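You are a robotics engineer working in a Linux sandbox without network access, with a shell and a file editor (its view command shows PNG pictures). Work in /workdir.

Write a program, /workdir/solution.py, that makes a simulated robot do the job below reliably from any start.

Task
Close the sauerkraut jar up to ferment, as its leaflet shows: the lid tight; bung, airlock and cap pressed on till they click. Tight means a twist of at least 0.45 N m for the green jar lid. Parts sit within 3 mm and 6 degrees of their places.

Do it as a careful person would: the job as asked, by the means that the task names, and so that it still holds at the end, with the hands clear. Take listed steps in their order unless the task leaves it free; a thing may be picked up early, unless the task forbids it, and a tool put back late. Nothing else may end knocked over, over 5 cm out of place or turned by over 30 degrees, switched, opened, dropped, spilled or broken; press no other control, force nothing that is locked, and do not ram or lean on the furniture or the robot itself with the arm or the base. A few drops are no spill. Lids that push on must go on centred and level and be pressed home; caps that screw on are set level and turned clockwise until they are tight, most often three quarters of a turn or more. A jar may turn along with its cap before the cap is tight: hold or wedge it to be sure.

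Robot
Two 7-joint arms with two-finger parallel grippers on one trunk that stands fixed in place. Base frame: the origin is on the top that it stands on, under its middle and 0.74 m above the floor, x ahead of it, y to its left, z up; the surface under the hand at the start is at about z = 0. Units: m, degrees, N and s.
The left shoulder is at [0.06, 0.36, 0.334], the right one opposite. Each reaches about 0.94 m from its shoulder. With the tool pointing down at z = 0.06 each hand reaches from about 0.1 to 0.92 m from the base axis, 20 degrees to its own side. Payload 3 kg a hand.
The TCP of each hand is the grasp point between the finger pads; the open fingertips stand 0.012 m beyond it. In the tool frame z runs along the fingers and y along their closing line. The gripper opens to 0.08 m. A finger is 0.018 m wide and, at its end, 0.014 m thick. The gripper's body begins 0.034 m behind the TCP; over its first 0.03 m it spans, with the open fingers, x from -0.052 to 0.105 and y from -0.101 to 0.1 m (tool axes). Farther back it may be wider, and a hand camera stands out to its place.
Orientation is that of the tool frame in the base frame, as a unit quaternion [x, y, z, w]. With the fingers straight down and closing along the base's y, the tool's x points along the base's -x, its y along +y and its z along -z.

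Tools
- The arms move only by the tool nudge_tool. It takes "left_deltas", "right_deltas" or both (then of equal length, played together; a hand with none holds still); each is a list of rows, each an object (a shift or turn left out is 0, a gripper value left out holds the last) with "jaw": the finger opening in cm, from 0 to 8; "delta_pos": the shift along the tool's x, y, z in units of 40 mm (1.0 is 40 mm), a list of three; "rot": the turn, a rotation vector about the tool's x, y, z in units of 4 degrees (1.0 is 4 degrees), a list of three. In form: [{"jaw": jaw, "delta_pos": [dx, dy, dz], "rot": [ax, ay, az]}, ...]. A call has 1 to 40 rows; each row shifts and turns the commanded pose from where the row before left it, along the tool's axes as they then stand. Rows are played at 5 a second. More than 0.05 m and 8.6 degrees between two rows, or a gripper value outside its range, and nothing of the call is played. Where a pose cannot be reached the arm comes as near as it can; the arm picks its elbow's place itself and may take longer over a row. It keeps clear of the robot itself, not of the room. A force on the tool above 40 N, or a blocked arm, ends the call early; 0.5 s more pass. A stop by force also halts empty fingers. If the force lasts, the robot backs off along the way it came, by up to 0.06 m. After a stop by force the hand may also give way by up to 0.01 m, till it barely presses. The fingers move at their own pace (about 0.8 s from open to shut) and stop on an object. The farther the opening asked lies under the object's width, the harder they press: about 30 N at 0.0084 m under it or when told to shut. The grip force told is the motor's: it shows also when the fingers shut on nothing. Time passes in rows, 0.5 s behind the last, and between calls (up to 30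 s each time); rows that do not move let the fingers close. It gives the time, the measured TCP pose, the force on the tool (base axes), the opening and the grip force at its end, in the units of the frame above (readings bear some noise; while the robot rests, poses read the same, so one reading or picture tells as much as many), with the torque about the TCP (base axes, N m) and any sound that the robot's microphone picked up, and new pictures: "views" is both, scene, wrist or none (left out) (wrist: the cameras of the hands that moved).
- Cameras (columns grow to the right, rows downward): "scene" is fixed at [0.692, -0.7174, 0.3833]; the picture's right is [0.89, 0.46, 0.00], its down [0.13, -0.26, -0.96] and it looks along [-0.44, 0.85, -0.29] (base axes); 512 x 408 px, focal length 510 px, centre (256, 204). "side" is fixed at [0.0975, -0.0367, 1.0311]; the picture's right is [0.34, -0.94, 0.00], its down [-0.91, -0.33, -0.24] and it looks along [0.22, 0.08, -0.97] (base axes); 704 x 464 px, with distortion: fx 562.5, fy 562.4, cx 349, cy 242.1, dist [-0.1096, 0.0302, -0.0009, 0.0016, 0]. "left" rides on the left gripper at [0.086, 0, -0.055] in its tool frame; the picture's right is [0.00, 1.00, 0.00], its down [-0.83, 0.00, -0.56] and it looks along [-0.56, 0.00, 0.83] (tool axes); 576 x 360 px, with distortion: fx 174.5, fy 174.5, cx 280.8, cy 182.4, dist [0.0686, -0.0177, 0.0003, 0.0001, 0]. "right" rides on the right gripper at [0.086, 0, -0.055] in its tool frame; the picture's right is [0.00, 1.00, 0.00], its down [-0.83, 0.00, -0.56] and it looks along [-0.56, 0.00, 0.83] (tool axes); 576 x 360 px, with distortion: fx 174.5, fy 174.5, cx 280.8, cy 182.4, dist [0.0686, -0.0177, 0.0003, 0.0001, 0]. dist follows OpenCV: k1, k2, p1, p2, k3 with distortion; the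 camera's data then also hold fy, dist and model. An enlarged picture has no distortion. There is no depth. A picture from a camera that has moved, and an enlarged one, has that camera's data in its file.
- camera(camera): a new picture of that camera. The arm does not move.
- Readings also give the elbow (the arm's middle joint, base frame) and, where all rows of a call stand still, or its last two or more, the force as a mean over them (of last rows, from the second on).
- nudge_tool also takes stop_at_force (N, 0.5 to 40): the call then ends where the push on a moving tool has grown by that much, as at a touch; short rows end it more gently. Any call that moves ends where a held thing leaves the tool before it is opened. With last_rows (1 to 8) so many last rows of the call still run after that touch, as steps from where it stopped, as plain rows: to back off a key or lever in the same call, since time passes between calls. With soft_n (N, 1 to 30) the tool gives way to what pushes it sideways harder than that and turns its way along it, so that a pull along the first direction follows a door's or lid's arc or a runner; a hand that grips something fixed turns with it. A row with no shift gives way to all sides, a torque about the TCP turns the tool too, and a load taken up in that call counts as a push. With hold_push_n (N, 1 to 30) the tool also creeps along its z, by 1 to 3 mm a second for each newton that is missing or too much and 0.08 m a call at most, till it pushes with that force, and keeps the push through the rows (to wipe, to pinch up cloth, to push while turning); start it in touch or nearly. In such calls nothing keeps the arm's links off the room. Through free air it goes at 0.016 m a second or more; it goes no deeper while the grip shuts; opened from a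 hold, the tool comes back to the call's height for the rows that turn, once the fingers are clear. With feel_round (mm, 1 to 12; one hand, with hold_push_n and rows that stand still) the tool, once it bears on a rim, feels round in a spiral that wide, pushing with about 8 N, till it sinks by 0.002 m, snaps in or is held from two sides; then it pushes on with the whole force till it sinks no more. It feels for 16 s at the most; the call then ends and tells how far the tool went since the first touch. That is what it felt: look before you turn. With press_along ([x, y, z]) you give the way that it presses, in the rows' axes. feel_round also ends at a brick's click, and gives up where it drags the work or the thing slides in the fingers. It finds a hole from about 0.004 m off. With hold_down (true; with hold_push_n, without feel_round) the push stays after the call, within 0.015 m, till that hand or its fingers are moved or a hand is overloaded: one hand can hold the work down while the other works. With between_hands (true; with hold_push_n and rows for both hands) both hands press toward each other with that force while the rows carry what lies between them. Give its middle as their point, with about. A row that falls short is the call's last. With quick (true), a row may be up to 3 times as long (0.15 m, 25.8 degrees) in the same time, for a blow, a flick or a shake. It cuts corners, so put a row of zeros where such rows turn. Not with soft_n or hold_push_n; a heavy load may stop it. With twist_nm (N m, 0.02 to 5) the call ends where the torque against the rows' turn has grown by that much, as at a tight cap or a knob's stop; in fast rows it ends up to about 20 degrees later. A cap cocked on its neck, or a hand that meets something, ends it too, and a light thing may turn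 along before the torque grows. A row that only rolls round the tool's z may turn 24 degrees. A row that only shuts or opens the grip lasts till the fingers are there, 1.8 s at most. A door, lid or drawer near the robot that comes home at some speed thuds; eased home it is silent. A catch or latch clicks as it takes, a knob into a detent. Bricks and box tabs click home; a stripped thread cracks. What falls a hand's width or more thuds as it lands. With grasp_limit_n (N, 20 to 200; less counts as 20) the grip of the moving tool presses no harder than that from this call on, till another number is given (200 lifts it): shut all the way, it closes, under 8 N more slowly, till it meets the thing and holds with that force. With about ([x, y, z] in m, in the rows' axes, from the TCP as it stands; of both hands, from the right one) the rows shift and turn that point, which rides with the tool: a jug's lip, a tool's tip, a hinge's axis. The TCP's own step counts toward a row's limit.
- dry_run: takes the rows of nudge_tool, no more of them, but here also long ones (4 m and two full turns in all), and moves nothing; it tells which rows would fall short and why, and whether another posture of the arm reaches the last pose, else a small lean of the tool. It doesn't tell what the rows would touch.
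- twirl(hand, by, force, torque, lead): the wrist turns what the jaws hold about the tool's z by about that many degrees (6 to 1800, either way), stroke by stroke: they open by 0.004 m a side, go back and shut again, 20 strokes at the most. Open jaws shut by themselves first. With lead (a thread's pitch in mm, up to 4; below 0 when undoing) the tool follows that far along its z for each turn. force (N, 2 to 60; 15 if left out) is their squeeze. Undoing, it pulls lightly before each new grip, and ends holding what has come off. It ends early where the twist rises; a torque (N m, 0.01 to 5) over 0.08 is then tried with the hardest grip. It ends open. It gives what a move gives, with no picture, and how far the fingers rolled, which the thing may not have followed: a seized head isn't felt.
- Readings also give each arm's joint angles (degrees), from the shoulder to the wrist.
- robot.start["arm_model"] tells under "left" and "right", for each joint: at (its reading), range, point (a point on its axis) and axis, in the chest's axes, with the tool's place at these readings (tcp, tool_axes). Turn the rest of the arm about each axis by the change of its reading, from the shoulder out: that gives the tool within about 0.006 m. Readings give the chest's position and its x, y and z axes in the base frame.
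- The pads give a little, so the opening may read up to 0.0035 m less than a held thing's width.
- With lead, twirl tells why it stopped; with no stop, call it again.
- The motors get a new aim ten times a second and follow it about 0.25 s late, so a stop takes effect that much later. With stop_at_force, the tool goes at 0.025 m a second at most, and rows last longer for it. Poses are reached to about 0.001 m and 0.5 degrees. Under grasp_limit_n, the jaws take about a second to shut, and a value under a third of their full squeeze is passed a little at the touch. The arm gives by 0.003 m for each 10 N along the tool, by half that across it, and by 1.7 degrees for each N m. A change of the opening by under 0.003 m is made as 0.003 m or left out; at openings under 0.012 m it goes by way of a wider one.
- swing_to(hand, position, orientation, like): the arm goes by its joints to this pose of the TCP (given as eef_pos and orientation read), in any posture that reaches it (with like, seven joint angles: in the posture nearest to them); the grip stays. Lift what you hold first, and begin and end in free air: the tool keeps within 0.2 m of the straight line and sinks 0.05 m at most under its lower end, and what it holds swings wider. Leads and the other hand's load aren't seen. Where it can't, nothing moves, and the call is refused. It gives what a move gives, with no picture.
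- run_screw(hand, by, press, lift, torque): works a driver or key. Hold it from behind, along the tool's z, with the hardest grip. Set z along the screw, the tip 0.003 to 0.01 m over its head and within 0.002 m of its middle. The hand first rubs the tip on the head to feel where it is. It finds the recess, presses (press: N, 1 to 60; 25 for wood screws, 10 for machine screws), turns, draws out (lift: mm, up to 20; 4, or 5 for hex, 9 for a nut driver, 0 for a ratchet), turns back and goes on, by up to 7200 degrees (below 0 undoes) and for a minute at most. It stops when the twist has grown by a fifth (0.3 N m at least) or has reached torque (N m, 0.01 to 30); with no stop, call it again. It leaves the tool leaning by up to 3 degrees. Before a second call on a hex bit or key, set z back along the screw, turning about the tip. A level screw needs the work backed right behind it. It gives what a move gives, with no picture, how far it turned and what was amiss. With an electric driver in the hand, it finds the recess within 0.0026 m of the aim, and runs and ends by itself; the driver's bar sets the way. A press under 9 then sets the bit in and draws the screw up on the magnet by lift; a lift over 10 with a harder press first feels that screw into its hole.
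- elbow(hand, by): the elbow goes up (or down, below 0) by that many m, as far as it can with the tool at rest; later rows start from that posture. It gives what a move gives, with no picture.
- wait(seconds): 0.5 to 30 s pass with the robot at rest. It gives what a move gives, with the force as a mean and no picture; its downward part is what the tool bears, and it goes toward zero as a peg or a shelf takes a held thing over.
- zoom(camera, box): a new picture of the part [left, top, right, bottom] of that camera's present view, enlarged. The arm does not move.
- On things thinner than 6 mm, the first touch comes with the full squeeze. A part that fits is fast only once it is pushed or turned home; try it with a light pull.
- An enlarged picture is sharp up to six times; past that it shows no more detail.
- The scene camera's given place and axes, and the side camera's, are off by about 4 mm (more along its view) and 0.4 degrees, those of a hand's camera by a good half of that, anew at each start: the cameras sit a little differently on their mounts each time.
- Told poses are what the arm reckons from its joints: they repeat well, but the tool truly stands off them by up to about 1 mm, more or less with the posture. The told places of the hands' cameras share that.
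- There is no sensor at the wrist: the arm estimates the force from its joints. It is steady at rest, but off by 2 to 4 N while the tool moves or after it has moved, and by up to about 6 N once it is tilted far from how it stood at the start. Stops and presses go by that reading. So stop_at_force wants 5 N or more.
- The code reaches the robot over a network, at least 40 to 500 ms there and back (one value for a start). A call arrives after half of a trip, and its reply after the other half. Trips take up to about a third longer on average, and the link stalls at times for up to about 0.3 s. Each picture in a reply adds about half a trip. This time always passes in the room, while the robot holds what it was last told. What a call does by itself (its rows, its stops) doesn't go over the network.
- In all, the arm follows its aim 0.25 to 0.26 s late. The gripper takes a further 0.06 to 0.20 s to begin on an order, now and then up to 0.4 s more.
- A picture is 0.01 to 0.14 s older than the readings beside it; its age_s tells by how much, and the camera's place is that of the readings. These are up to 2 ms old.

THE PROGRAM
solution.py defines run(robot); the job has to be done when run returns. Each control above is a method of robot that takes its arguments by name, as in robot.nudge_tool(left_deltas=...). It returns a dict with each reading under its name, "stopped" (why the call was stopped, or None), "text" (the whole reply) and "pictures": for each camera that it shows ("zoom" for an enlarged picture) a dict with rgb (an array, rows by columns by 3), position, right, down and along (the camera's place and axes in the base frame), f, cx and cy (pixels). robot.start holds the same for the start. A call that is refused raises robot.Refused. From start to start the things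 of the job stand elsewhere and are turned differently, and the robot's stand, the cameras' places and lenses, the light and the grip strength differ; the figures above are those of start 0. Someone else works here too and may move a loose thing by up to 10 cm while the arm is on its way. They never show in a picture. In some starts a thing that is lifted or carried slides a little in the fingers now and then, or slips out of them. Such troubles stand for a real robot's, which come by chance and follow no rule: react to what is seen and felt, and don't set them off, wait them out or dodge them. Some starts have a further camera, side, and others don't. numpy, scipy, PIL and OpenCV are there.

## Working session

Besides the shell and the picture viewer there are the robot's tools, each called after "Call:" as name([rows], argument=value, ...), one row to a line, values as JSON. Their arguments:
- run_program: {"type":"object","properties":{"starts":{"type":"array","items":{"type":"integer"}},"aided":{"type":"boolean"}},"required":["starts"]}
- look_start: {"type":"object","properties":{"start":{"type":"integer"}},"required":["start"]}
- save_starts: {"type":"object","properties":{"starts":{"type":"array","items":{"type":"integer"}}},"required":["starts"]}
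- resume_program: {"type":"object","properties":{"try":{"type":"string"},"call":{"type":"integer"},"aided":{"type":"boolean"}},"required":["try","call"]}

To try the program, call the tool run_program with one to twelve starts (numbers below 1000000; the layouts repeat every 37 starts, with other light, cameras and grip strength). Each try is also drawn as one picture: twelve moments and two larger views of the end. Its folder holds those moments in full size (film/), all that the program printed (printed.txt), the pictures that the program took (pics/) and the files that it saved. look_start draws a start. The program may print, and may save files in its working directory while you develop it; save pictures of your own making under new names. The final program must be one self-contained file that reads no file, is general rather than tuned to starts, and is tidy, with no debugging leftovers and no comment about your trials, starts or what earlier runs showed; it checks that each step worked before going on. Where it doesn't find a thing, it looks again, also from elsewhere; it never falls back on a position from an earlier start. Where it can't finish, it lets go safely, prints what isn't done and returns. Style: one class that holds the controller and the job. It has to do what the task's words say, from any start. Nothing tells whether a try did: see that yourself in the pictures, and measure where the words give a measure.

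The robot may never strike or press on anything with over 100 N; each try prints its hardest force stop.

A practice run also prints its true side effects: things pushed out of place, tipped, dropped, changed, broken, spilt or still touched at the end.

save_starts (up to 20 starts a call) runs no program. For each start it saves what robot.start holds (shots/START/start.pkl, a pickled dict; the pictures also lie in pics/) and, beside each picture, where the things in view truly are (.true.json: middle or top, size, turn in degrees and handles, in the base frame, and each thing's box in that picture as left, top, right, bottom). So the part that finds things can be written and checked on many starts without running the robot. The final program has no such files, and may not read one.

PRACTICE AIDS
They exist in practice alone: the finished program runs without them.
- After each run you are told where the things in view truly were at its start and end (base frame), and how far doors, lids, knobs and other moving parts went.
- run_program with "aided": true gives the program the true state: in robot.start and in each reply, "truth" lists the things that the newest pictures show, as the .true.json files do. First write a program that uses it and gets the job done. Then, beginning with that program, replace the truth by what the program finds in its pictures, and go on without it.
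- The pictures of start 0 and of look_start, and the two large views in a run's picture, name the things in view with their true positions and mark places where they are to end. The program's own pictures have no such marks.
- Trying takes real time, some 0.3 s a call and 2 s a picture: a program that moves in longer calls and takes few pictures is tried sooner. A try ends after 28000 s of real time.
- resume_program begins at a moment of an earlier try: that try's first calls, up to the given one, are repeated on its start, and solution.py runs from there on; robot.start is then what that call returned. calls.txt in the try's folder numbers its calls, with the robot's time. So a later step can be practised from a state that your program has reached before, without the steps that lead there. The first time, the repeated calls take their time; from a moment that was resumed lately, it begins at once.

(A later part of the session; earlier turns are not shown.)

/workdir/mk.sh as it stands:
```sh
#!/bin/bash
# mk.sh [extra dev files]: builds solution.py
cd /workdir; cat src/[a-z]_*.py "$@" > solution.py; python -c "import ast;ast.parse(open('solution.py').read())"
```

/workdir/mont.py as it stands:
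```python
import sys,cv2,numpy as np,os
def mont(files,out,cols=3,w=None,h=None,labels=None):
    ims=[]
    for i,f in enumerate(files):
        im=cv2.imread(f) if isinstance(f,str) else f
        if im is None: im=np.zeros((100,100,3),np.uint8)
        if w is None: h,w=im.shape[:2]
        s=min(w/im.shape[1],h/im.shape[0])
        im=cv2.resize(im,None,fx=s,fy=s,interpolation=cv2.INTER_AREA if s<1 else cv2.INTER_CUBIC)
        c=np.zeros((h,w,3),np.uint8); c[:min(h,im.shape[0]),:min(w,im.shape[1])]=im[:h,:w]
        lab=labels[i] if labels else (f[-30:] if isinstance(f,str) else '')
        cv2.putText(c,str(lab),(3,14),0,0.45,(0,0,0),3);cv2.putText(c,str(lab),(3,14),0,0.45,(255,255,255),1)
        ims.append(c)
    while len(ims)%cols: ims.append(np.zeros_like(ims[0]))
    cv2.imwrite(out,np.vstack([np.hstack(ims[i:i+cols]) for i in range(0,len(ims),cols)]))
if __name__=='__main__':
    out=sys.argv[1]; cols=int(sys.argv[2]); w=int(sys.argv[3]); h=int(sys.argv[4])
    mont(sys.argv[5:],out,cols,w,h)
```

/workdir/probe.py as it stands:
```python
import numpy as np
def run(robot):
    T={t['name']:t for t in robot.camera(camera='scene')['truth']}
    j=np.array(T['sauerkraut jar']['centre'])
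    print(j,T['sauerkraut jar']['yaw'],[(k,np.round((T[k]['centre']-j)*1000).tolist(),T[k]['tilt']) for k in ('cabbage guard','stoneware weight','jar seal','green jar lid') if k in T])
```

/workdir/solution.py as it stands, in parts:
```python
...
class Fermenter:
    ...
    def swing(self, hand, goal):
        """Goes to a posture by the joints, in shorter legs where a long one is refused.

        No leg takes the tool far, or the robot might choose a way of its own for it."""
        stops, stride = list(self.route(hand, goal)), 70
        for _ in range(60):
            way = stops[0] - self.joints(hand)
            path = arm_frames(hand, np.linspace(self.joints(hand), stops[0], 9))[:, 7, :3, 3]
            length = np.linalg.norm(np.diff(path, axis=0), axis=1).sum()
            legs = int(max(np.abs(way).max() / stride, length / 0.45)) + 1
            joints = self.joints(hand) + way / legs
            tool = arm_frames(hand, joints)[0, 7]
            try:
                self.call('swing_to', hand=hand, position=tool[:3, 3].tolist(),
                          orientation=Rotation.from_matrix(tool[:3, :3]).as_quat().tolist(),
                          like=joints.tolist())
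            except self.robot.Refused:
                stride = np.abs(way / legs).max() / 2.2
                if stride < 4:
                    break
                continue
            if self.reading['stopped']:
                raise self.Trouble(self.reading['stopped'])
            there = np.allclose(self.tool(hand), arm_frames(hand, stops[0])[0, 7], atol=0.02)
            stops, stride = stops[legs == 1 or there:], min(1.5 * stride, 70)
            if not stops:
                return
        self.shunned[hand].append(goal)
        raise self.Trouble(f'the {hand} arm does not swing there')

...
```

Call:
resume_program(try="136_start209", call=166, aided=true)

```text
start 209: the program ran to its end; ended at 227 s after 1 calls; force stops 0; side effects: kraut lid is still touched; picture: runs/151_start209/film.png
truly, at the start (base frame, m): sauerkraut jar middle [0.33, 0.116, 0.059], turned -6.0 degrees; cabbage guard middle [0.258, 0.435, 0.027], turned 9.0 degrees; stoneware weight middle [0.229, 0.28, 0.021], turned -77.0 degrees; jar seal middle [0.443, 0.454, 0.015], turned 6.0 degrees; airlock bell middle [0.426, -0.078, 0.027], turned -107.0 degrees; green jar lid middle [0.382, 0.283, 0.028], turned -109.0 degrees; rubber bung middle [0.384, -0.184, 0.013], turned -158.0 degrees; airlock body middle [0.367, 0.003, 0.025], turned 85.0 degrees; airlock cap middle [0.297, -0.165, 0.016], turned 99.0 degrees; jar parts board middle [0.362, 0.35, 0.005], turned -85.0 degrees; fermenting jar leaflet middle [0.638, 0.007, 0.133], turned -90.0 degrees; airlock board middle [0.355, -0.09, 0.017], turned -90.0 degrees
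truly, at the end (base frame, m): sauerkraut jar middle [0.33, 0.116, 0.059], turned -6.0 degrees; cabbage guard middle [0.33, 0.117, 0.097], turned 8.0 degrees; stoneware weight middle [0.331, 0.116, 0.098], turned -32.0 degrees; jar seal middle [0.331, 0.116, 0.117], turned -60.0 degrees; airlock bell middle [0.426, -0.078, 0.027], turned -107.0 degrees; green jar lid middle [0.33, 0.116, 0.131], turned -157.0 degrees; rubber bung middle [0.384, -0.184, 0.013], turned -158.0 degrees; airlock body middle [0.367, 0.003, 0.025], turned 85.0 degrees; airlock cap middle [0.297, -0.165, 0.016], turned 99.0 degrees; airlock board middle [0.355, -0.09, 0.017], turned -90.0 degrees; jar parts board middle [0.362, 0.35, 0.005], turned -85.0 degrees; fermenting jar leaflet middle [0.638, 0.007, 0.133], turned -90.0 degrees
[0.33  0.116 0.059] -6.0 [('cabbage guard', [0.0, 1.0, 38.0], 0), ('stoneware weight', [1.0, 0.0, 39.0], 0), ('jar seal', [1.0, 0.0, 58.0], 0), ('green jar lid', [0.0, 0.0, 72.0], 0)]
```

Call:
resume_program(try="136_start209", call=300, aided=true)

```text
start 209: the program ran to its end; ended at 390 s after 1 calls; force stops 0; side effects: none; picture: runs/152_start209/film.png
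truly, at the start (base frame, m): sauerkraut jar middle [0.33, 0.116, 0.059], turned -6.0 degrees; cabbage guard middle [0.258, 0.435, 0.027], turned 9.0 degrees; stoneware weight middle [0.229, 0.28, 0.021], turned -77.0 degrees; jar seal middle [0.443, 0.454, 0.015], turned 6.0 degrees; airlock bell middle [0.426, -0.078, 0.027], turned -107.0 degrees; green jar lid middle [0.382, 0.283, 0.028], turned -109.0 degrees; rubber bung middle [0.384, -0.184, 0.013], turned -158.0 degrees; airlock body middle [0.367, 0.003, 0.025], turned 85.0 degrees; airlock cap middle [0.297, -0.165, 0.016], turned 99.0 degrees; jar parts board middle [0.362, 0.35, 0.005], turned -85.0 degrees; fermenting jar leaflet middle [0.638, 0.007, 0.133], turned -90.0 degrees; airlock board middle [0.355, -0.09, 0.017], turned -90.0 degrees
truly, at the end (base frame, m): sauerkraut jar middle [0.331, 0.117, 0.059], turned -8.0 degrees; cabbage guard middle [0.33, 0.117, 0.097], turned 6.0 degrees; stoneware weight middle [0.331, 0.117, 0.098], turned -34.0 degrees; airlock bell middle [0.426, -0.078, 0.027], turned -107.0 degrees; green jar lid middle [0.331, 0.117, 0.123], turned 15.0 degrees; rubber bung middle [0.384, -0.184, 0.013], turned -158.0 degrees; airlock body middle [0.367, 0.003, 0.025], turned 85.0 degrees; airlock cap middle [0.297, -0.165, 0.016], turned 99.0 degrees; airlock board middle [0.355, -0.09, 0.017], turned -90.0 degrees; fermenting jar leaflet middle [0.638, 0.007, 0.133], turned -90.0 degrees
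[0.331 0.117 0.059] -8.0 [('cabbage guard', [-1.0, 0.0, 38.0], 0), ('stoneware weight', [0.0, 0.0, 39.0], 0), ('green jar lid', [0.0, 0.0, 64.0], 0)]
```

```bash
cd /workdir && cp solution_clean5.py solution.py
```

```text
(no output)
```

```bash
cd /workdir && cp probe.py solution.py; sed -n 319,480p runs/136_start209/calls.txt | awk '$4=="zoom"{printf "%s %s %s; ",$1,$2,$4}'
```

```text
319 417.8 zoom; 342 452.7 zoom; 350 497.4 zoom; 363 524.4 zoom; 367 531.9 zoom; 372 540.3 zoom; 383 559.9 zoom; 393 575.7 zoom; 394 576.0 zoom; 409 595.8 zoom; 412 601.1 zoom; 421 615.0 zoom; 422 615.5 zoom; 431 628.7 zoom; 432 629.1 zoom; 436 634.9 zoom; 440 644.1 zoom; 452 663.6 zoom; 453 664.1 zoom; 462 676.5 zoom; 463 676.9 zoom; 
```

Call:
resume_program(try="136_start209", call=475, aided=true)

```text
start 209: the program ran to its end; ended at 699 s after 1 calls; force stops 0; side effects: none; picture: runs/153_start209/film.png
truly, at the start (base frame, m): sauerkraut jar middle [0.33, 0.116, 0.059], turned -6.0 degrees; cabbage guard middle [0.258, 0.435, 0.027], turned 9.0 degrees; stoneware weight middle [0.229, 0.28, 0.021], turned -77.0 degrees; jar seal middle [0.443, 0.454, 0.015], turned 6.0 degrees; airlock bell middle [0.426, -0.078, 0.027], turned -107.0 degrees; green jar lid middle [0.382, 0.283, 0.028], turned -109.0 degrees; rubber bung middle [0.384, -0.184, 0.013], turned -158.0 degrees; airlock body middle [0.367, 0.003, 0.025], turned 85.0 degrees; airlock cap middle [0.297, -0.165, 0.016], turned 99.0 degrees; jar parts board middle [0.362, 0.35, 0.005], turned -85.0 degrees; fermenting jar leaflet middle [0.638, 0.007, 0.133], turned -90.0 degrees; airlock board middle [0.355, -0.09, 0.017], turned -90.0 degrees
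truly, at the end (base frame, m): sauerkraut jar middle [0.331, 0.117, 0.059], turned -8.0 degrees; cabbage guard middle [0.33, 0.117, 0.097], turned 6.0 degrees; stoneware weight middle [0.331, 0.117, 0.098], turned -34.0 degrees; airlock bell middle [0.331, 0.118, 0.182], turned -60.0 degrees; green jar lid middle [0.331, 0.117, 0.123], turned 15.0 degrees; rubber bung middle [0.331, 0.117, 0.142], turned -112.0 degrees; airlock body middle [0.331, 0.117, 0.172], turned -35.0 degrees; airlock cap middle [0.331, 0.117, 0.207], turned -78.0 degrees; fermenting jar leaflet middle [0.638, 0.007, 0.133], turned -90.0 degrees; airlock board middle [0.355, -0.09, 0.017], turned -90.0 degrees
[0.331 0.117 0.059] -8.0 [('cabbage guard', [-1.0, 0.0, 38.0], 0), ('stoneware weight', [0.0, 0.0, 39.0], 0), ('green jar lid', [0.0, 0.0, 64.0], 0)]
```

```bash
cd /workdir && cp solution_clean5.py solution.py
```

```text
(no output)
```

```bash
cd /workdir && ./mk.sh && cp solution.py solution_clean6.py && diff solution_clean5.py solution_clean6.py; awk 'length>100' solution.py | wc -l
```

```text
320c320,321
<     press_jaws: for a push fit, the opening with which both fingertips stand on its top."""
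---
>     press_jaws: for a push fit, the opening with which both fingertips stand on its top.
>     A part that is held off its axis can swing down in the fingers, and then hangs lower by sag."""
323c324
<         press_jaws=press_jaws and press_jaws / 1000)
---
>         press_jaws=press_jaws and press_jaws / 1000, sag=2 * holds[0][0] / 1000)
723c724
<             rooms.append(self.gap(points).min(-1))
---
>             rooms.append(np.minimum(self.gap(points), self.gap(points - self.load.sag * Z)).min(-1))
1199c1200
<                                     width=grip.width, tries_left=tries)
---
>                                     width=grip.width, tries_left=tries, sag=STEPS[name].sag)
1206c1207,1208
<         One that stands on its head need only be turned till it falls onto its side."""
---
>         One that stands on its head need only be turned till it falls onto its side, and the seal
>         till it falls flat."""
1214c1216
<         ways = list(SPINS[::3] @ turn(Y, 105 if now[2, 2] < -0.9 else 90))
---
>         ways = list(SPINS[::3] @ turn(Y, 70 if name == 'seal' else 105 if now[2, 2] < -0.9 else 90))
1286,1287c1288,1291
<         """Brings the load to that far above a goal, in a posture from which it can go down."""
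<         hand, name = self.load.hand, self.load.name
---
>         """Brings the load to that far above a goal, in a posture from which it can go down.
> 
>         One that may swing down in the fingers travels higher, and is looked at before it sinks."""
>         hand, name, sag = self.load.hand, self.load.name, self.load.sag
1290c1294
<         tracks = shift([Z * (rise - 0.004), Z * -0.004]) @ tools[0, :, None]
---
>         tracks = shift([Z * (rise + sag - 0.004), Z * -0.004]) @ tools[0, :, None]
1291a1296,1298
>         if sag:
>             self.check_load()
>             self.glide(hand, shift(Z * -sag) @ self.tool(hand), 0.005, stop_at_force=7)
1302a1310,1311
>             if self.load.sag:
>                 self.note_hanging()
1305a1315,1320
> 
>     def note_hanging(self):
>         """Takes the load to have swung down about the fingertips, so that it is laid down next."""
>         tips, swing = Z * 0.012, 90 * np.sign(self.load.pose[1, 3])
>         self.load.pose = shift(tips) @ turn(X, swing) @ shift(-tips) @ self.load.pose
>         self.load.sag = self.load.tries_left = 0
0
```

Call:
run_program(starts=[253,254,255,256,257,258,259,260,261,262,263,264])

```text
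start 253: the program ran to its end; ended at 646 s after 501 calls; force stops 0; side effects: none; picture: runs/154_start253/film.png
truly, at the start (base frame, m): sauerkraut jar middle [0.286, 0.112, 0.059], turned -82.0 degrees; cabbage guard middle [0.238, 0.432, 0.027], turned -64.0 degrees; stoneware weight middle [0.27, 0.324, 0.024], turned -81.0 degrees; jar seal middle [0.362, 0.462, 0.015], turned -97.0 degrees; airlock bell middle [0.402, -0.211, 0.01], turned -147.0 degrees; green jar lid middle [0.397, 0.302, 0.028], turned 7.0 degrees; rubber bung middle [0.32, -0.1, 0.022], turned -121.0 degrees; airlock body middle [0.309, 0.041, 0.018], turned -114.0 degrees; airlock cap middle [0.361, -0.024, 0.013], turned 134.0 degrees; fermenting jar leaflet middle [0.578, 0.079, 0.133], turned -89.0 degrees; jar parts board middle [0.306, 0.344, 0.005], turned -84.0 degrees
truly, at the end (base frame, m): sauerkraut jar middle [0.286, 0.113, 0.059], turned -84.0 degrees; cabbage guard middle [0.287, 0.112, 0.097], turned -72.0 degrees; stoneware weight middle [0.287, 0.113, 0.098], turned -65.0 degrees; jar seal middle [0.287, 0.113, 0.117], turned -147.0 degrees; airlock bell middle [0.287, 0.113, 0.182], turned 2.0 degrees; green jar lid middle [0.286, 0.113, 0.123], turned 176.0 degrees; rubber bung middle [0.286, 0.113, 0.141], turned -104.0 degrees; airlock body middle [0.286, 0.113, 0.172], turned 59.0 degrees; airlock cap middle [0.286, 0.113, 0.207], turned 129.0 degrees

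start 254: the program ran to its end; ended at 600 s after 482 calls; force stops 0; side effects: none; picture: runs/154_start254/film.png
truly, at the start (base frame, m): sauerkraut jar middle [0.322, 0.072, 0.059], turned -179.0 degrees; cabbage guard middle [0.255, 0.323, 0.027], turned -121.0 degrees; stoneware weight middle [0.27, 0.221, 0.024], turned -90.0 degrees; jar seal middle [0.409, 0.388, 0.015], turned 151.0 degrees; airlock bell middle [0.317, -0.078, 0.027], turned 8.0 degrees; green jar lid middle [0.395, 0.222, 0.028], turned -90.0 degrees; rubber bung middle [0.429, -0.144, 0.013], turned 23.0 degrees; airlock body middle [0.287, -0.203, 0.027], turned 15.0 degrees; airlock cap middle [0.224, -0.207, 0.016], turned -77.0 degrees; fermenting jar leaflet middle [0.583, 0.005, 0.133], turned -89.0 degrees; jar parts board middle [0.335, 0.283, 0.005], turned -90.0 degrees; airlock board middle [0.294, -0.15, 0.017], turned -98.0 degrees
truly, at the end (base frame, m): sauerkraut jar middle [0.401, 0.028, 0.059], turned 179.0 degrees; cabbage guard middle [0.401, 0.028, 0.097], turned 129.0 degrees; stoneware weight middle [0.401, 0.028, 0.098], turned -33.0 degrees; jar seal middle [0.401, 0.028, 0.117], turned 69.0 degrees; airlock bell middle [0.401, 0.028, 0.182], turned 38.0 degrees; green jar lid middle [0.401, 0.028, 0.123], turned 101.0 degrees; rubber bung middle [0.401, 0.028, 0.141], turned 65.0 degrees; airlock body middle [0.401, 0.028, 0.172], turned -114.0 degrees; airlock cap middle [0.401, 0.028, 0.207], turned -139.0 degrees

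start 255: the program ran to its end; ended at 610 s after 464 calls; force stops 0; side effects: none; picture: runs/154_start255/film.png
truly, at the start (base frame, m): sauerkraut jar middle [0.261, 0.05, 0.059], turned 64.0 degrees; cabbage guard middle [0.231, 0.396, 0.027], turned -13.0 degrees; stoneware weight middle [0.216, 0.295, 0.024], turned -93.0 degrees; jar seal middle [0.412, 0.413, 0.015], turned 156.0 degrees; airlock bell middle [0.215, -0.138, 0.018], turned -110.0 degrees; green jar lid middle [0.394, 0.253, 0.028], turned -90.0 degrees; rubber bung middle [0.316, -0.143, 0.022], turned 173.0 degrees; airlock body middle [0.397, -0.215, 0.026], turned -31.0 degrees; airlock cap middle [0.376, -0.066, 0.012], turned -69.0 degrees; airlock board middle [0.314, -0.163, 0.017], turned -84.0 degrees; fermenting jar leaflet middle [0.584, 0.102, 0.133], turned -90.0 degrees
truly, at the end (base frame, m): sauerkraut jar middle [0.261, 0.05, 0.059], turned 63.0 degrees; cabbage guard middle [0.262, 0.049, 0.097], turned -74.0 degrees; stoneware weight middle [0.262, 0.049, 0.098], turned -82.0 degrees; jar seal middle [0.262, 0.05, 0.117], turned 55.0 degrees; airlock bell middle [0.261, 0.051, 0.182], turned 32.0 degrees; green jar lid middle [0.261, 0.05, 0.123], turned 48.0 degrees; rubber bung middle [0.261, 0.05, 0.141], turned -163.0 degrees; airlock body middle [0.261, 0.05, 0.172], turned 2.0 degrees; airlock cap middle [0.261, 0.05, 0.207], turned -62.0 degrees

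start 256: the program ran to its end; ended at 785 s after 487 calls; force stops 0; side effects: none; picture: runs/154_start256/film.png
truly, at the start (base frame, m): sauerkraut jar middle [0.34, 0.157, 0.059], turned 24.0 degrees; cabbage guard middle [0.191, 0.465, 0.025], turned 104.0 degrees; stoneware weight middle [0.223, 0.332, 0.024], turned -126.0 degrees; jar seal middle [0.405, 0.527, 0.011], turned -178.0 degrees; airlock bell middle [0.288, -0.05, 0.027], turned -16.0 degrees; green jar lid middle [0.363, 0.343, 0.028], turned -10.0 degrees; rubber bung middle [0.334, 0.026, 0.022], turned 49.0 degrees; airlock body middle [0.358, -0.052, 0.026], turned 18.0 degrees; airlock cap middle [0.317, -0.13, 0.013], turned -6.0 degrees; fermenting jar leaflet middle [0.576, 0.107, 0.133], turned -90.0 degrees; jar parts board middle [0.318, 0.377, 0.005], turned -94.0 degrees; airlock board middle [0.278, -0.032, 0.017], turned -105.0 degrees
truly, at the end (base frame, m): sauerkraut jar middle [0.34, 0.158, 0.059], turned 23.0 degrees; cabbage guard middle [0.34, 0.158, 0.097], turned 22.0 degrees; stoneware weight middle [0.341, 0.157, 0.098], turned -149.0 degrees; jar seal middle [0.341, 0.157, 0.117], turned 143.0 degrees; airlock bell middle [0.34, 0.158, 0.182], turned -30.0 degrees; green jar lid middle [0.34, 0.158, 0.123], turned 111.0 degrees; rubber bung middle [0.34, 0.158, 0.141], turned 51.0 degrees; airlock body middle [0.34, 0.158, 0.172], turned -64.0 degrees; airlock cap middle [0.34, 0.158, 0.207], turned -8.0 degrees

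start 257: the program ran to its end; ended at 190 s after 131 calls; force stops 0; side effects: none; picture: runs/154_start257/film.png
truly, at the start (base frame, m): sauerkraut jar middle [0.39, -0.031, 0.059], turned -88.0 degrees; cabbage guard middle [0.274, 0.363, 0.027], turned 16.0 degrees; stoneware weight middle [0.238, 0.203, 0.024], turned 122.0 degrees; jar seal middle [0.469, 0.321, 0.013], turned 138.0 degrees; airlock bell middle [0.378, -0.256, 0.027], turned -96.0 degrees; green jar lid middle [0.397, 0.171, 0.028], turned -95.0 degrees; rubber bung middle [0.268, -0.126, 0.013], turned -20.0 degrees; airlock body middle [0.341, -0.181, 0.027], turned 174.0 degrees; airlock cap middle [0.283, -0.233, 0.012], turned -175.0 degrees; fermenting jar leaflet middle [0.631, -0.012, 0.133], turned -89.0 degrees; airlock board middle [0.381, -0.205, 0.017], turned -102.0 degrees
truly, at the end (base frame, m): sauerkraut jar middle [0.39, -0.031, 0.059], turned -88.0 degrees; cabbage guard middle [0.274, 0.363, 0.027], turned 16.0 degrees; stoneware weight middle [0.238, 0.203, 0.024], turned 122.0 degrees; jar seal middle [0.469, 0.321, 0.013], turned 138.0 degrees; airlock bell middle [0.378, -0.256, 0.027], turned -96.0 degrees; green jar lid middle [0.397, 0.171, 0.028], turned -95.0 degrees; rubber bung middle [0.268, -0.126, 0.013], turned -20.0 degrees; airlock body middle [0.341, -0.181, 0.027], turned 174.0 degrees; airlock cap middle [0.283, -0.233, 0.012], turned -175.0 degrees
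Not done: guard, weight, seal, lid, bung, body, bell, cap; not found: seal.

start 258: the program ran to its end; ended at 681 s after 470 calls; force stops 0; side effects: none; picture: runs/154_start258/film.png
truly, at the start (base frame, m): sauerkraut jar middle [0.421, 0.048, 0.059], turned -3.0 degrees; cabbage guard middle [0.253, 0.397, 0.027], turned -84.0 degrees; stoneware weight middle [0.228, 0.249, 0.021], turned 94.0 degrees; jar seal middle [0.514, 0.388, 0.011], turned -36.0 degrees; airlock bell middle [0.352, -0.157, 0.027], turned 151.0 degrees; green jar lid middle [0.349, 0.23, 0.028], turned 96.0 degrees; rubber bung middle [0.287, -0.046, 0.013], turned 59.0 degrees; airlock body middle [0.559, -0.228, 0.018], turned -9.0 degrees; airlock cap middle [0.291, -0.22, 0.016], turned -164.0 degrees; fermenting jar leaflet middle [0.618, 0.066, 0.133], turned -87.0 degrees; jar parts board middle [0.366, 0.286, 0.005], turned -92.0 degrees; airlock board middle [0.352, -0.168, 0.017], turned -86.0 degrees
truly, at the end (base frame, m): sauerkraut jar middle [0.42, 0.048, 0.059], turned -4.0 degrees; cabbage guard middle [0.421, 0.048, 0.097], turned -68.0 degrees; stoneware weight middle [0.421, 0.048, 0.098], turned -175.0 degrees; jar seal middle [0.421, 0.047, 0.117], turned -69.0 degrees; airlock bell middle [0.419, 0.048, 0.182], turned -176.0 degrees; green jar lid middle [0.42, 0.048, 0.123], turned -108.0 degrees; rubber bung middle [0.42, 0.048, 0.141], turned 70.0 degrees; airlock body middle [0.42, 0.048, 0.172], turned 132.0 degrees; airlock cap middle [0.42, 0.048, 0.207], turned -7.0 degrees

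start 259: the program ran to its end; ended at 689 s after 486 calls; force stops 0; side effects: none; picture: runs/154_start259/film.png
truly, at the start (base frame, m): sauerkraut jar middle [0.292, 0.011, 0.059], turned -55.0 degrees; cabbage guard middle [0.318, 0.4, 0.023], turned 99.0 degrees; stoneware weight middle [0.263, 0.258, 0.024], turned 61.0 degrees; jar seal middle [0.472, 0.357, 0.012], turned -106.0 degrees; airlock bell middle [0.319, -0.08, 0.01], turned 173.0 degrees; green jar lid middle [0.401, 0.204, 0.028], turned -136.0 degrees; rubber bung middle [0.376, -0.142, 0.022], turned 60.0 degrees; airlock body middle [0.384, -0.282, 0.024], turned -30.0 degrees; airlock cap middle [0.292, -0.272, 0.014], turned -176.0 degrees; fermenting jar leaflet middle [0.617, -0.019, 0.133], turned -97.0 degrees; airlock board middle [0.355, -0.19, 0.017], turned -90.0 degrees; jar parts board middle [0.346, 0.247, 0.005], turned -95.0 degrees
truly, at the end (base frame, m): sauerkraut jar middle [0.292, 0.01, 0.059], turned -57.0 degrees; cabbage guard middle [0.291, 0.01, 0.097], turned 112.0 degrees; stoneware weight middle [0.291, 0.01, 0.098], turned 102.0 degrees; jar seal middle [0.292, 0.01, 0.117], turned 145.0 degrees; airlock bell middle [0.291, 0.01, 0.182], turned -24.0 degrees; green jar lid middle [0.292, 0.01, 0.123], turned -7.0 degrees; rubber bung middle [0.292, 0.01, 0.141], turned 77.0 degrees; airlock body middle [0.292, 0.01, 0.172], turned -42.0 degrees; airlock cap middle [0.292, 0.01, 0.207], turned 126.0 degrees

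start 260: the program ran to its end; ended at 679 s after 479 calls; force stops 0; side effects: none; picture: runs/154_start260/film.png
truly, at the start (base frame, m): sauerkraut jar middle [0.284, 0.055, 0.059], turned 57.0 degrees; cabbage guard middle [0.196, 0.396, 0.027], turned 123.0 degrees; stoneware weight middle [0.227, 0.227, 0.024], turned -106.0 degrees; jar seal middle [0.318, 0.462, 0.011], turned -14.0 degrees; airlock bell middle [0.264, -0.099, 0.027], turned -46.0 degrees; green jar lid middle [0.369, 0.242, 0.028], turned -88.0 degrees; rubber bung middle [0.394, -0.231, 0.013], turned 81.0 degrees; airlock body middle [0.361, -0.117, 0.027], turned -62.0 degrees; airlock cap middle [0.221, -0.205, 0.013], turned 57.0 degrees; fermenting jar leaflet middle [0.566, 0.097, 0.133], turned -93.0 degrees; airlock board middle [0.305, -0.14, 0.017], turned -90.0 degrees
truly, at the end (base frame, m): sauerkraut jar middle [0.285, 0.056, 0.059], turned 55.0 degrees; cabbage guard middle [0.285, 0.056, 0.097], turned 65.0 degrees; stoneware weight middle [0.285, 0.056, 0.098], turned -109.0 degrees; jar seal middle [0.286, 0.056, 0.117], turned -58.0 degrees; airlock bell middle [0.287, 0.055, 0.182], turned -30.0 degrees; green jar lid middle [0.285, 0.056, 0.123], turned 76.0 degrees; rubber bung middle [0.285, 0.056, 0.141], turned -171.0 degrees; airlock body middle [0.285, 0.056, 0.172], turned -83.0 degrees; airlock cap middle [0.285, 0.056, 0.207], turned 7.0 degrees

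start 261: the program ran to its end; ended at 760 s after 473 calls; force stops 0; side effects: none; picture: runs/154_start261/film.png
truly, at the start (base frame, m): sauerkraut jar middle [0.249, 0.063, 0.059], turned 72.0 degrees; cabbage guard middle [0.239, 0.399, 0.027], turned 2.0 degrees; stoneware weight middle [0.224, 0.225, 0.024], turned -111.0 degrees; jar seal middle [0.433, 0.446, 0.011], turned 152.0 degrees; airlock bell middle [0.294, -0.155, 0.027], turned 8.0 degrees; green jar lid middle [0.352, 0.305, 0.028], turned 97.0 degrees; rubber bung middle [0.399, -0.061, 0.013], turned 127.0 degrees; airlock body middle [0.26, -0.01, 0.018], turned 85.0 degrees; airlock cap middle [0.239, -0.221, 0.016], turned -138.0 degrees; fermenting jar leaflet middle [0.58, 0.029, 0.133], turned -92.0 degrees; jar parts board middle [0.333, 0.294, 0.005], turned -88.0 degrees; airlock board middle [0.297, -0.148, 0.017], turned -91.0 degrees
truly, at the end (base frame, m): sauerkraut jar middle [0.249, 0.062, 0.059], turned 70.0 degrees; cabbage guard middle [0.248, 0.063, 0.097], turned -42.0 degrees; stoneware weight middle [0.248, 0.063, 0.098], turned -99.0 degrees; jar seal middle [0.249, 0.063, 0.117], turned 93.0 degrees; airlock bell middle [0.249, 0.062, 0.182], turned 82.0 degrees; green jar lid middle [0.249, 0.062, 0.123], turned -110.0 degrees; rubber bung middle [0.249, 0.062, 0.141], turned -176.0 degrees; airlock body middle [0.249, 0.062, 0.172], turned -140.0 degrees; airlock cap middle [0.249, 0.062, 0.207], turned -173.0 degrees

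start 262: the program ran to its end; ended at 615 s after 465 calls; force stops 0; side effects: none; picture: runs/154_start262/film.png
truly, at the start (base frame, m): sauerkraut jar middle [0.411, -0.015, 0.059], turned 161.0 degrees; cabbage guard middle [0.384, 0.36, 0.025], turned 83.0 degrees; stoneware weight middle [0.234, 0.184, 0.022], turned 102.0 degrees; jar seal middle [0.515, 0.379, 0.011], turned -23.0 degrees; airlock bell middle [0.316, -0.283, 0.018], turned -165.0 degrees; green jar lid middle [0.438, 0.176, 0.028], turned -4.0 degrees; rubber bung middle [0.292, -0.215, 0.022], turned 138.0 degrees; airlock body middle [0.292, -0.086, 0.021], turned 132.0 degrees; airlock cap middle [0.401, -0.129, 0.016], turned 103.0 degrees; fermenting jar leaflet middle [0.622, -0.087, 0.133], turned -95.0 degrees; jar parts board middle [0.368, 0.225, 0.005], turned -90.0 degrees; airlock board middle [0.355, -0.19, 0.017], turned -90.0 degrees
truly, at the end (base frame, m): sauerkraut jar middle [0.411, -0.015, 0.059], turned 160.0 degrees; cabbage guard middle [0.411, -0.016, 0.097], turned -16.0 degrees; stoneware weight middle [0.411, -0.016, 0.098], turned 161.0 degrees; jar seal middle [0.411, -0.016, 0.117], turned -53.0 degrees; airlock bell middle [0.412, -0.015, 0.182], turned 24.0 degrees; green jar lid middle [0.411, -0.015, 0.123], turned 135.0 degrees; rubber bung middle [0.411, -0.015, 0.141], turned -68.0 degrees; airlock body middle [0.411, -0.015, 0.172], turned 155.0 degrees; airlock cap middle [0.411, -0.015, 0.207], turned 102.0 degrees

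start 263: the program ran to its end; ended at 724 s after 512 calls; force stops 0; side effects: none; picture: runs/154_start263/film.png
truly, at the start (base frame, m): sauerkraut jar middle [0.345, -0.045, 0.059], turned 123.0 degrees; cabbage guard middle [0.227, 0.281, 0.027], turned 14.0 degrees; stoneware weight middle [0.258, 0.135, 0.024], turned -94.0 degrees; jar seal middle [0.406, 0.283, 0.015], turned -28.0 degrees; airlock bell middle [0.41, -0.221, 0.01], turned -89.0 degrees; green jar lid middle [0.383, 0.129, 0.028], turned -94.0 degrees; rubber bung middle [0.264, -0.33, 0.013], turned -9.0 degrees; airlock body middle [0.292, -0.183, 0.027], turned 137.0 degrees; airlock cap middle [0.216, -0.158, 0.011], turned -81.0 degrees; fermenting jar leaflet middle [0.584, -0.068, 0.133], turned -91.0 degrees; airlock board middle [0.305, -0.24, 0.017], turned -90.0 degrees
truly, at the end (base frame, m): sauerkraut jar middle [0.345, -0.045, 0.059], turned 121.0 degrees; cabbage guard middle [0.344, -0.045, 0.097], turned -65.0 degrees; stoneware weight middle [0.344, -0.046, 0.098], turned -142.0 degrees; jar seal middle [0.345, -0.045, 0.117], turned -94.0 degrees; airlock bell middle [0.345, -0.045, 0.182], turned 141.0 degrees; green jar lid middle [0.345, -0.045, 0.123], turned 65.0 degrees; rubber bung middle [0.345, -0.045, 0.141], turned -1.0 degrees; airlock body middle [0.344, -0.045, 0.172], turned -54.0 degrees; airlock cap middle [0.344, -0.045, 0.207], turned 22.0 degrees

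start 264: the program ran to its end; ended at 780 s after 502 calls; force stops 0; side effects: none; picture: runs/154_start264/film.png
truly, at the start (base frame, m): sauerkraut jar middle [0.341, 0.025, 0.059], turned -91.0 degrees; cabbage guard middle [0.258, 0.362, 0.027], turned 163.0 degrees; stoneware weight middle [0.242, 0.204, 0.024], turned 170.0 degrees; jar seal middle [0.418, 0.346, 0.015], turned -23.0 degrees; airlock bell middle [0.422, -0.287, 0.01], turned -3.0 degrees; green jar lid middle [0.405, 0.168, 0.028], turned -96.0 degrees; rubber bung middle [0.442, -0.097, 0.013], turned 112.0 degrees; airlock body middle [0.277, -0.09, 0.018], turned 101.0 degrees; airlock cap middle [0.269, -0.237, 0.014], turned 132.0 degrees; fermenting jar leaflet middle [0.623, -0.027, 0.133], turned -89.0 degrees; airlock board middle [0.355, -0.19, 0.017], turned -90.0 degrees; jar parts board middle [0.352, 0.234, 0.005], turned -96.0 degrees
truly, at the end (base frame, m): sauerkraut jar middle [0.341, 0.025, 0.059], turned -92.0 degrees; cabbage guard middle [0.341, 0.025, 0.097], turned 136.0 degrees; stoneware weight middle [0.342, 0.025, 0.098], turned -143.0 degrees; jar seal middle [0.342, 0.024, 0.117], turned -56.0 degrees; airlock bell middle [0.341, 0.024, 0.182], turned -171.0 degrees; green jar lid middle [0.341, 0.025, 0.123], turned 68.0 degrees; rubber bung middle [0.341, 0.025, 0.141], turned 140.0 degrees; airlock body middle [0.341, 0.025, 0.172], turned 122.0 degrees; airlock cap middle [0.341, 0.025, 0.207], turned 112.0 degrees
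```

```bash
cd /workdir; cmp solution.py solution_clean6.py && echo same; P=runs/154_start257/pics; ls $P/*zoom.png | sed 's/.*\///; s/_zoom.png//' | tr '\n' ' '; echo; awk '{printf "%s %s; ",$1,$4}' runs/154_start257/calls.txt | sed 's/swing_to/SW/g'; F=$(ls $P/*zoom.png | sed -n 10,29p); python mont.py m.png 4 384 240 $F; ls *.py dev; sed -n 10,171p src/d_see.py
```

```text
same
006 007 008 009 010 012 013 014 015 016 017 018 020 021 022 023 024 025 033 034 035 036 037 038 040 049 050 055 060 066 074 079 084 085 093 096 104 112 117 122 123 129 136 137 138 143 147 148 156 
1 SW; 2 SW; 3 SW; 4 wait; 5 zoom; 6 zoom; 7 zoom; 8 zoom; 9 zoom; 10 zoom; 11 zoom; 12 zoom; 13 zoom; 14 zoom; 15 zoom; 16 zoom; 17 zoom; 18 zoom; 19 zoom; 20 zoom; 21 zoom; 22 zoom; 23 SW; 24 SW; 25 SW; 26 SW; 27 wait; 28 zoom; 29 zoom; 30 zoom; 31 zoom; 32 zoom; 33 zoom; 34 zoom; 35 SW; 36 SW; 37 SW; 38 SW; 39 SW; 40 wait; 41 zoom; 42 zoom; 43 SW; 44 SW; 45 wait; 46 zoom; 47 SW; 48 SW; 49 wait; 50 zoom; 51 SW; 52 SW; 53 SW; 54 wait; 55 zoom; 56 SW; 57 SW; 58 SW; 59 SW; 60 wait; 61 zoom; 62 SW; 63 SW; 64 wait; 65 zoom; 66 SW; 67 SW; 68 wait; 69 zoom; 70 zoom; 71 SW; 72 SW; 73 SW; 74 SW; 75 wait; 76 zoom; 77 SW; 78 wait; 79 zoom; 80 SW; 81 SW; 82 SW; 83 SW; 84 wait; 85 zoom; 86 SW; 87 SW; 88 SW; 89 SW; 90 SW; 91 wait; 92 zoom; 93 SW; 94 SW; 95 wait; 96 zoom; 97 SW; 98 SW; 99 wait; 100 zoom; 101 zoom; 102 SW; 103 SW; 104 SW; 105 wait; 106 zoom; 107 SW; 108 SW; 109 SW; 110 SW; 111 wait; 112 zoom; 113 zoom; 114 zoom; 115 SW; 116 SW; 117 wait; 118 zoom; 119 SW; 120 SW; 121 wait; 122 zoom; 123 zoom; 124 SW; 125 SW; 126 SW; 127 SW; 128 wait; 129 zoom; 130 SW; 131 SW; ba.py
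fake.py
mkres.py
mksnap.py
mont.py
ov.py
plan.py
probe.py
rec.py
show.py
solution.py
solution_clean1.py
solution_clean2.py
solution_clean3.py
solution_clean4.py
solution_clean5.py
solution_clean6.py
t1.py
t10.py
t11.py
t12.py
t13.py
t14.py
t15.py
t16.py
t17.py
t18.py
t19.py
t2.py
t20.py
t21.py
t22.py
t23.py
t24.py
t25.py
t26.py
t27.py
t28.py
t29.py
t3.py
t30.py
t31.py
t32.py
t33.py
t34.py
t35.py
t36.py
t37.py
t38.py
t39.py
t4.py
t5.py
t6.py
t7.py
t8.py
t9.py
tr.py
vis.py

dev:
_r.py
_res.py
collect.py
e1.py
e2.py
e3.py
e4.py
e5.py
e6.py
e7.py
e8.py
exp.py
exp2.py
exp3.py
kin0.py
lib0.py
log.py
peek.py
push.py
two.py
x1.txt
x2.txt
x3.txt
x4.txt
x5.py
x6.txt
x7.txt
    flat = (pixels - view.centre) / view.focal
    return np.insert(flat, 2, 1, -1) @ view.eye[:3, :3].T


def sample(image, pixels):
    """An image's values at a table of pixels; zero outside it."""
    return cv2.remap(image, np.float32(pixels), None, cv2.INTER_LINEAR)


def likeness(view, wood, colour):
    """For each pixel, from -1 to 1: whether it has this colour rather than a background's."""
    def tones_of(rgb):
        logs = np.log((np.minimum(rgb, 255) + 10) / (wood + 10))
        return np.float32(logs @ TONES.T)

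    def odds(typical):
        spread = 0.03 + 0.16 * np.abs(typical)
        spread = np.float32([0.2, *np.maximum(spread[1:], 0.7 * spread[1:].max())])
        usual = np.vstack([np.add(typical, np.outer([-0.3, 0, 0.3, 0.55], X)),
                           np.average([typical, GLARE], 0, (3, 1))])
        shown = tones_of((wood + 10) * np.exp(usual @ np.linalg.inv(TONES).T) - 10)
        return sum((1 + (((tones - tone) / spread) ** 2).sum(-1) / 6) ** -4 for tone in shown) / 2

    tones = tones_of(shrink(view.rgb))
    backgrounds = {WOOD: 1, DARK_WOOD: 1, PAPER: shrink(view.paper)}
    rivals = sum(share * odds(rival) for rival, share in backgrounds.items() if rival != colour)
    like = 2 / (1 + (rivals + 0.04) / odds(colour)) - 1
    return cv2.resize(np.float32(like), view.free.shape[::-1]) * view.free


def shrink(image):
    return cv2.resize(image, None, fx=0.5, fy=0.5, interpolation=cv2.INTER_AREA)


def silhouette(view, shape, pose):
    """The pixels that a thing's colour covers."""
    if shape.table is None:
        patches = [project(view, carry(pose, shape.face))[0]]
    else:
        mesh = project(view, carry(pose, ring(*shape.coloured.T, 20)))[0]
        patches = np.stack([np.roll(mesh, corner, (0, 1))
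                            for corner in ((0, 0), (0, 1), (1, 1), (1, 0))], 2).reshape(-1, 4, 2)
    mask = np.zeros(view.free.shape, np.uint8)
    for patch in np.int32(np.clip(patches, -9999, 9999)):
        cv2.fillConvexPoly(mask, patch, 1)
    return np.float32(mask)


def slide(view, clues, marks, middle, reach):
    """How far to shift a thing, on its level, so that its marks lie best on a picture's clues."""
    pixel, depth = project(view, middle)
    pad = int(min(reach * view.focal / depth, 160) / 2) + 1
    sums = cv2.matchTemplate(np.pad(clues, ((pad, pad), (pad, pad), (0, 0))), marks, cv2.TM_CCORR)
    ray = rays(view, pixel + 2 * (np.array(cv2.minMaxLoc(sums)[3]) - pad))
    eye = view.eye[:3, 3]
    return sums.max(), shift(eye + ray * (middle - eye)[2] / min(ray[2], -0.05) - middle)


def edge_field(rgb):
    """Strength and direction of the colour edges, as a vector at twice the normal's angle."""
    smooth = cv2.GaussianBlur(rgb, (0, 0), 1.1)
    level = cv2.GaussianBlur(rgb.mean(-1), (0, 0), 6)[..., None] + 30
    gx, gy = (cv2.Sobel(smooth, -1, *order) / 8 / level for order in ((1, 0), (0, 1)))
    field = np.dstack([(gx * gx - gy * gy).sum(-1), 2 * (gx * gy).sum(-1)])
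    return cv2.GaussianBlur(field, (0, 0), 0.8) / 0.015 ** 2


def edge_normals(view, points, tangents):
    """Pixels, depths and normals of edge points, and the normals at twice their angle."""
    pixels, depth = project(view, points)
    nx, ny = (unit(project(view, points + 1e-4 * tangents)[0] - pixels) @ [[0, 1], [-1, 0]]).T
    return pixels, depth, np.c_[nx, ny], np.c_[nx * nx - ny * ny, 2 * nx * ny]


def nearest_edges(view, points, tangents, reach):
    """For points on a model's edges: the picture's edge within reach pixels across each.

    Gives the way in space in which each point is seen to be off, by how much in metres and in
    pixels, and how clear that edge is."""
    pixels, depth, normals, doubled = edge_normals(view, points, tangents)
    steps = np.arange(-reach - 1, reach + 2)
    field = sample(view.field, pixels[:, None] + steps[:, None] * normals[:, None])
    strength = np.sqrt(np.maximum((field * doubled[:, None]).sum(-1), 0))
    before, here, after = strength[:, :-2], strength[:, 1:-1], strength[:, 2:]
    clear = ((here >= before) & (here > after)) * here / (here + 1)
    best = np.arange(len(points)), (clear * np.exp(-(steps[1:-1] / reach) ** 2)).argmax(1)
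    between = (after - before)[best] / np.maximum(2 * (2 * here - before - after)[best], 1e-6)
    offsets = steps[1:-1][best[1]] + np.clip(between, -0.5, 0.5)
    lean = -(normals * (pixels - view.centre)).sum(1) / view.focal
    ways = np.c_[normals, lean] @ view.eye[:3, :3].T
    return ways, offsets * depth / view.focal, offsets, clear[best]


def wire_edges(segments, count=20):
    """Points and tangents along straight edges."""
    points = np.linspace(segments[:, 0], segments[:, 1], count + 2, axis=1)[:, 1:-1]
    return points.reshape(-1, 3), np.repeat(unit(segments[:, 1] - segments[:, 0]), count, 0)


def round_edges(shape, eye):
    """Points and tangents on the rims and flanks of a solid that are seen from eye."""
    spacing = max(shape.radius, shape.height / 2) / 12
    points, tangents = [], []
    for (r, z), (next_r, next_z) in zip(shape.profile, np.roll(shape.profile, -1, 0)):
        around = np.linspace(0, 2 * np.pi, int(2 * np.pi * r / spacing), endpoint=False)
        points.append(np.c_[r * np.cos(around), r * np.sin(around), z + 0 * around])
        tangents.append(np.c_[-np.sin(around), np.cos(around), 0 * around])
        if next_z > z:
            graze = (r + (next_r - r) / (next_z - z) * (eye[2] - z)) / (np.hypot(*eye[:2]) + 1e-9)
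            for side in (1, -1) if abs(graze) < 1 else ():
                around = np.arctan2(eye[1], eye[0]) + side * np.arccos(graze)
                ends = np.outer([r, next_r], [np.cos(around), np.sin(around), 0])
                ends[:, 2] = z, next_z
                flank = wire_edges(ends[None], int(np.hypot(next_r - r, next_z - z) / spacing))
                points.append(flank[0])
                tangents.append(flank[1])
    points, tangents = np.vstack(points), np.vstack(tangents)
    steps = np.linspace(0.15, 1, 45) ** 2 * np.hypot(2 * shape.radius, shape.height)
    sights = points[:, None] + steps[:, None] * unit(eye - points)[:, None]
    seen = distance(shape, sights).min(1) > -1.2 * CELL
    return points[seen], tangents[seen]


def pad_edges(opening):
    """The edges of the dark finger pads that a hand's own camera sees."""
    corners = np.array(PAD) / 1000 + opening / 2 * Y
    one = corners[[[0, 1], [1, 2], [0, 3], [1, 4], [2, 5]]]
    return wire_edges(np.vstack([one, one * [1, -1, 1]]), 12)


def fit_edges(view, edges, guess, middle, slack, reaches, axes=np.eye(3)):
    """Moves a model from its guessed pose till its edges lie on the picture's.

    edges(pose) gives the points and tangents that show. slack tells how far the model's middle
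    may be off along the axes, and how far it may be turned about them. Gives the pose, and how
    well the picture bears out each point."""
    pose, frame = guess, np.kron(np.eye(2), axes.T)
    stiffness = frame.T @ np.diag(np.r_[slack[:3], np.radians(slack[3:])] ** -2.0) @ frame
    for reach in reaches:
        points, tangents = edges(pose)
        if len(points) < 12:
            return pose, np.zeros(1)
        for _ in range(3):
            pivot = carry(pose, middle[None])[0]
            strayed = np.r_[pivot - carry(guess, middle[None])[0],
                            np.radians(turn_of(pose @ np.linalg.inv(guess)))]
            ways, misses, offsets, clear = nearest_edges(view, points, tangents, reach)
            rows = np.c_[ways, np.cross(points - pivot, ways)]
            pixel = np.linalg.norm(pivot - view.eye[:3, 3]) / view.focal
            step = np.zeros(6)
            for _ in range(3):
                left = (misses - rows @ step) / pixel / max(reach / 2.5, 0.8)
                weights = clear / (1 + left ** 2) ** 2 * 60 / len(points) / (pixel ** 2 + 1e-4 ** 2)
                step = np.linalg.solve(rows.T * weights @ rows + stiffness,
                                       rows.T * weights @ misses - stiffness @ strayed)
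            rotation = turn(unit(step[3:]), np.degrees(np.linalg.norm(step[3:])))
            move = shift(pivot + step[:3]) @ rotation @ shift(-pivot)
            pose, points, tangents = move @ pose, carry(move, points), tangents @ move[:3, :3].T
    offsets, clear = nearest_edges(view, points, tangents, 2)[2:]
    return pose, np.minimum(clear * 2, 1) * np.exp(-(offsets / 2) ** 2)
```

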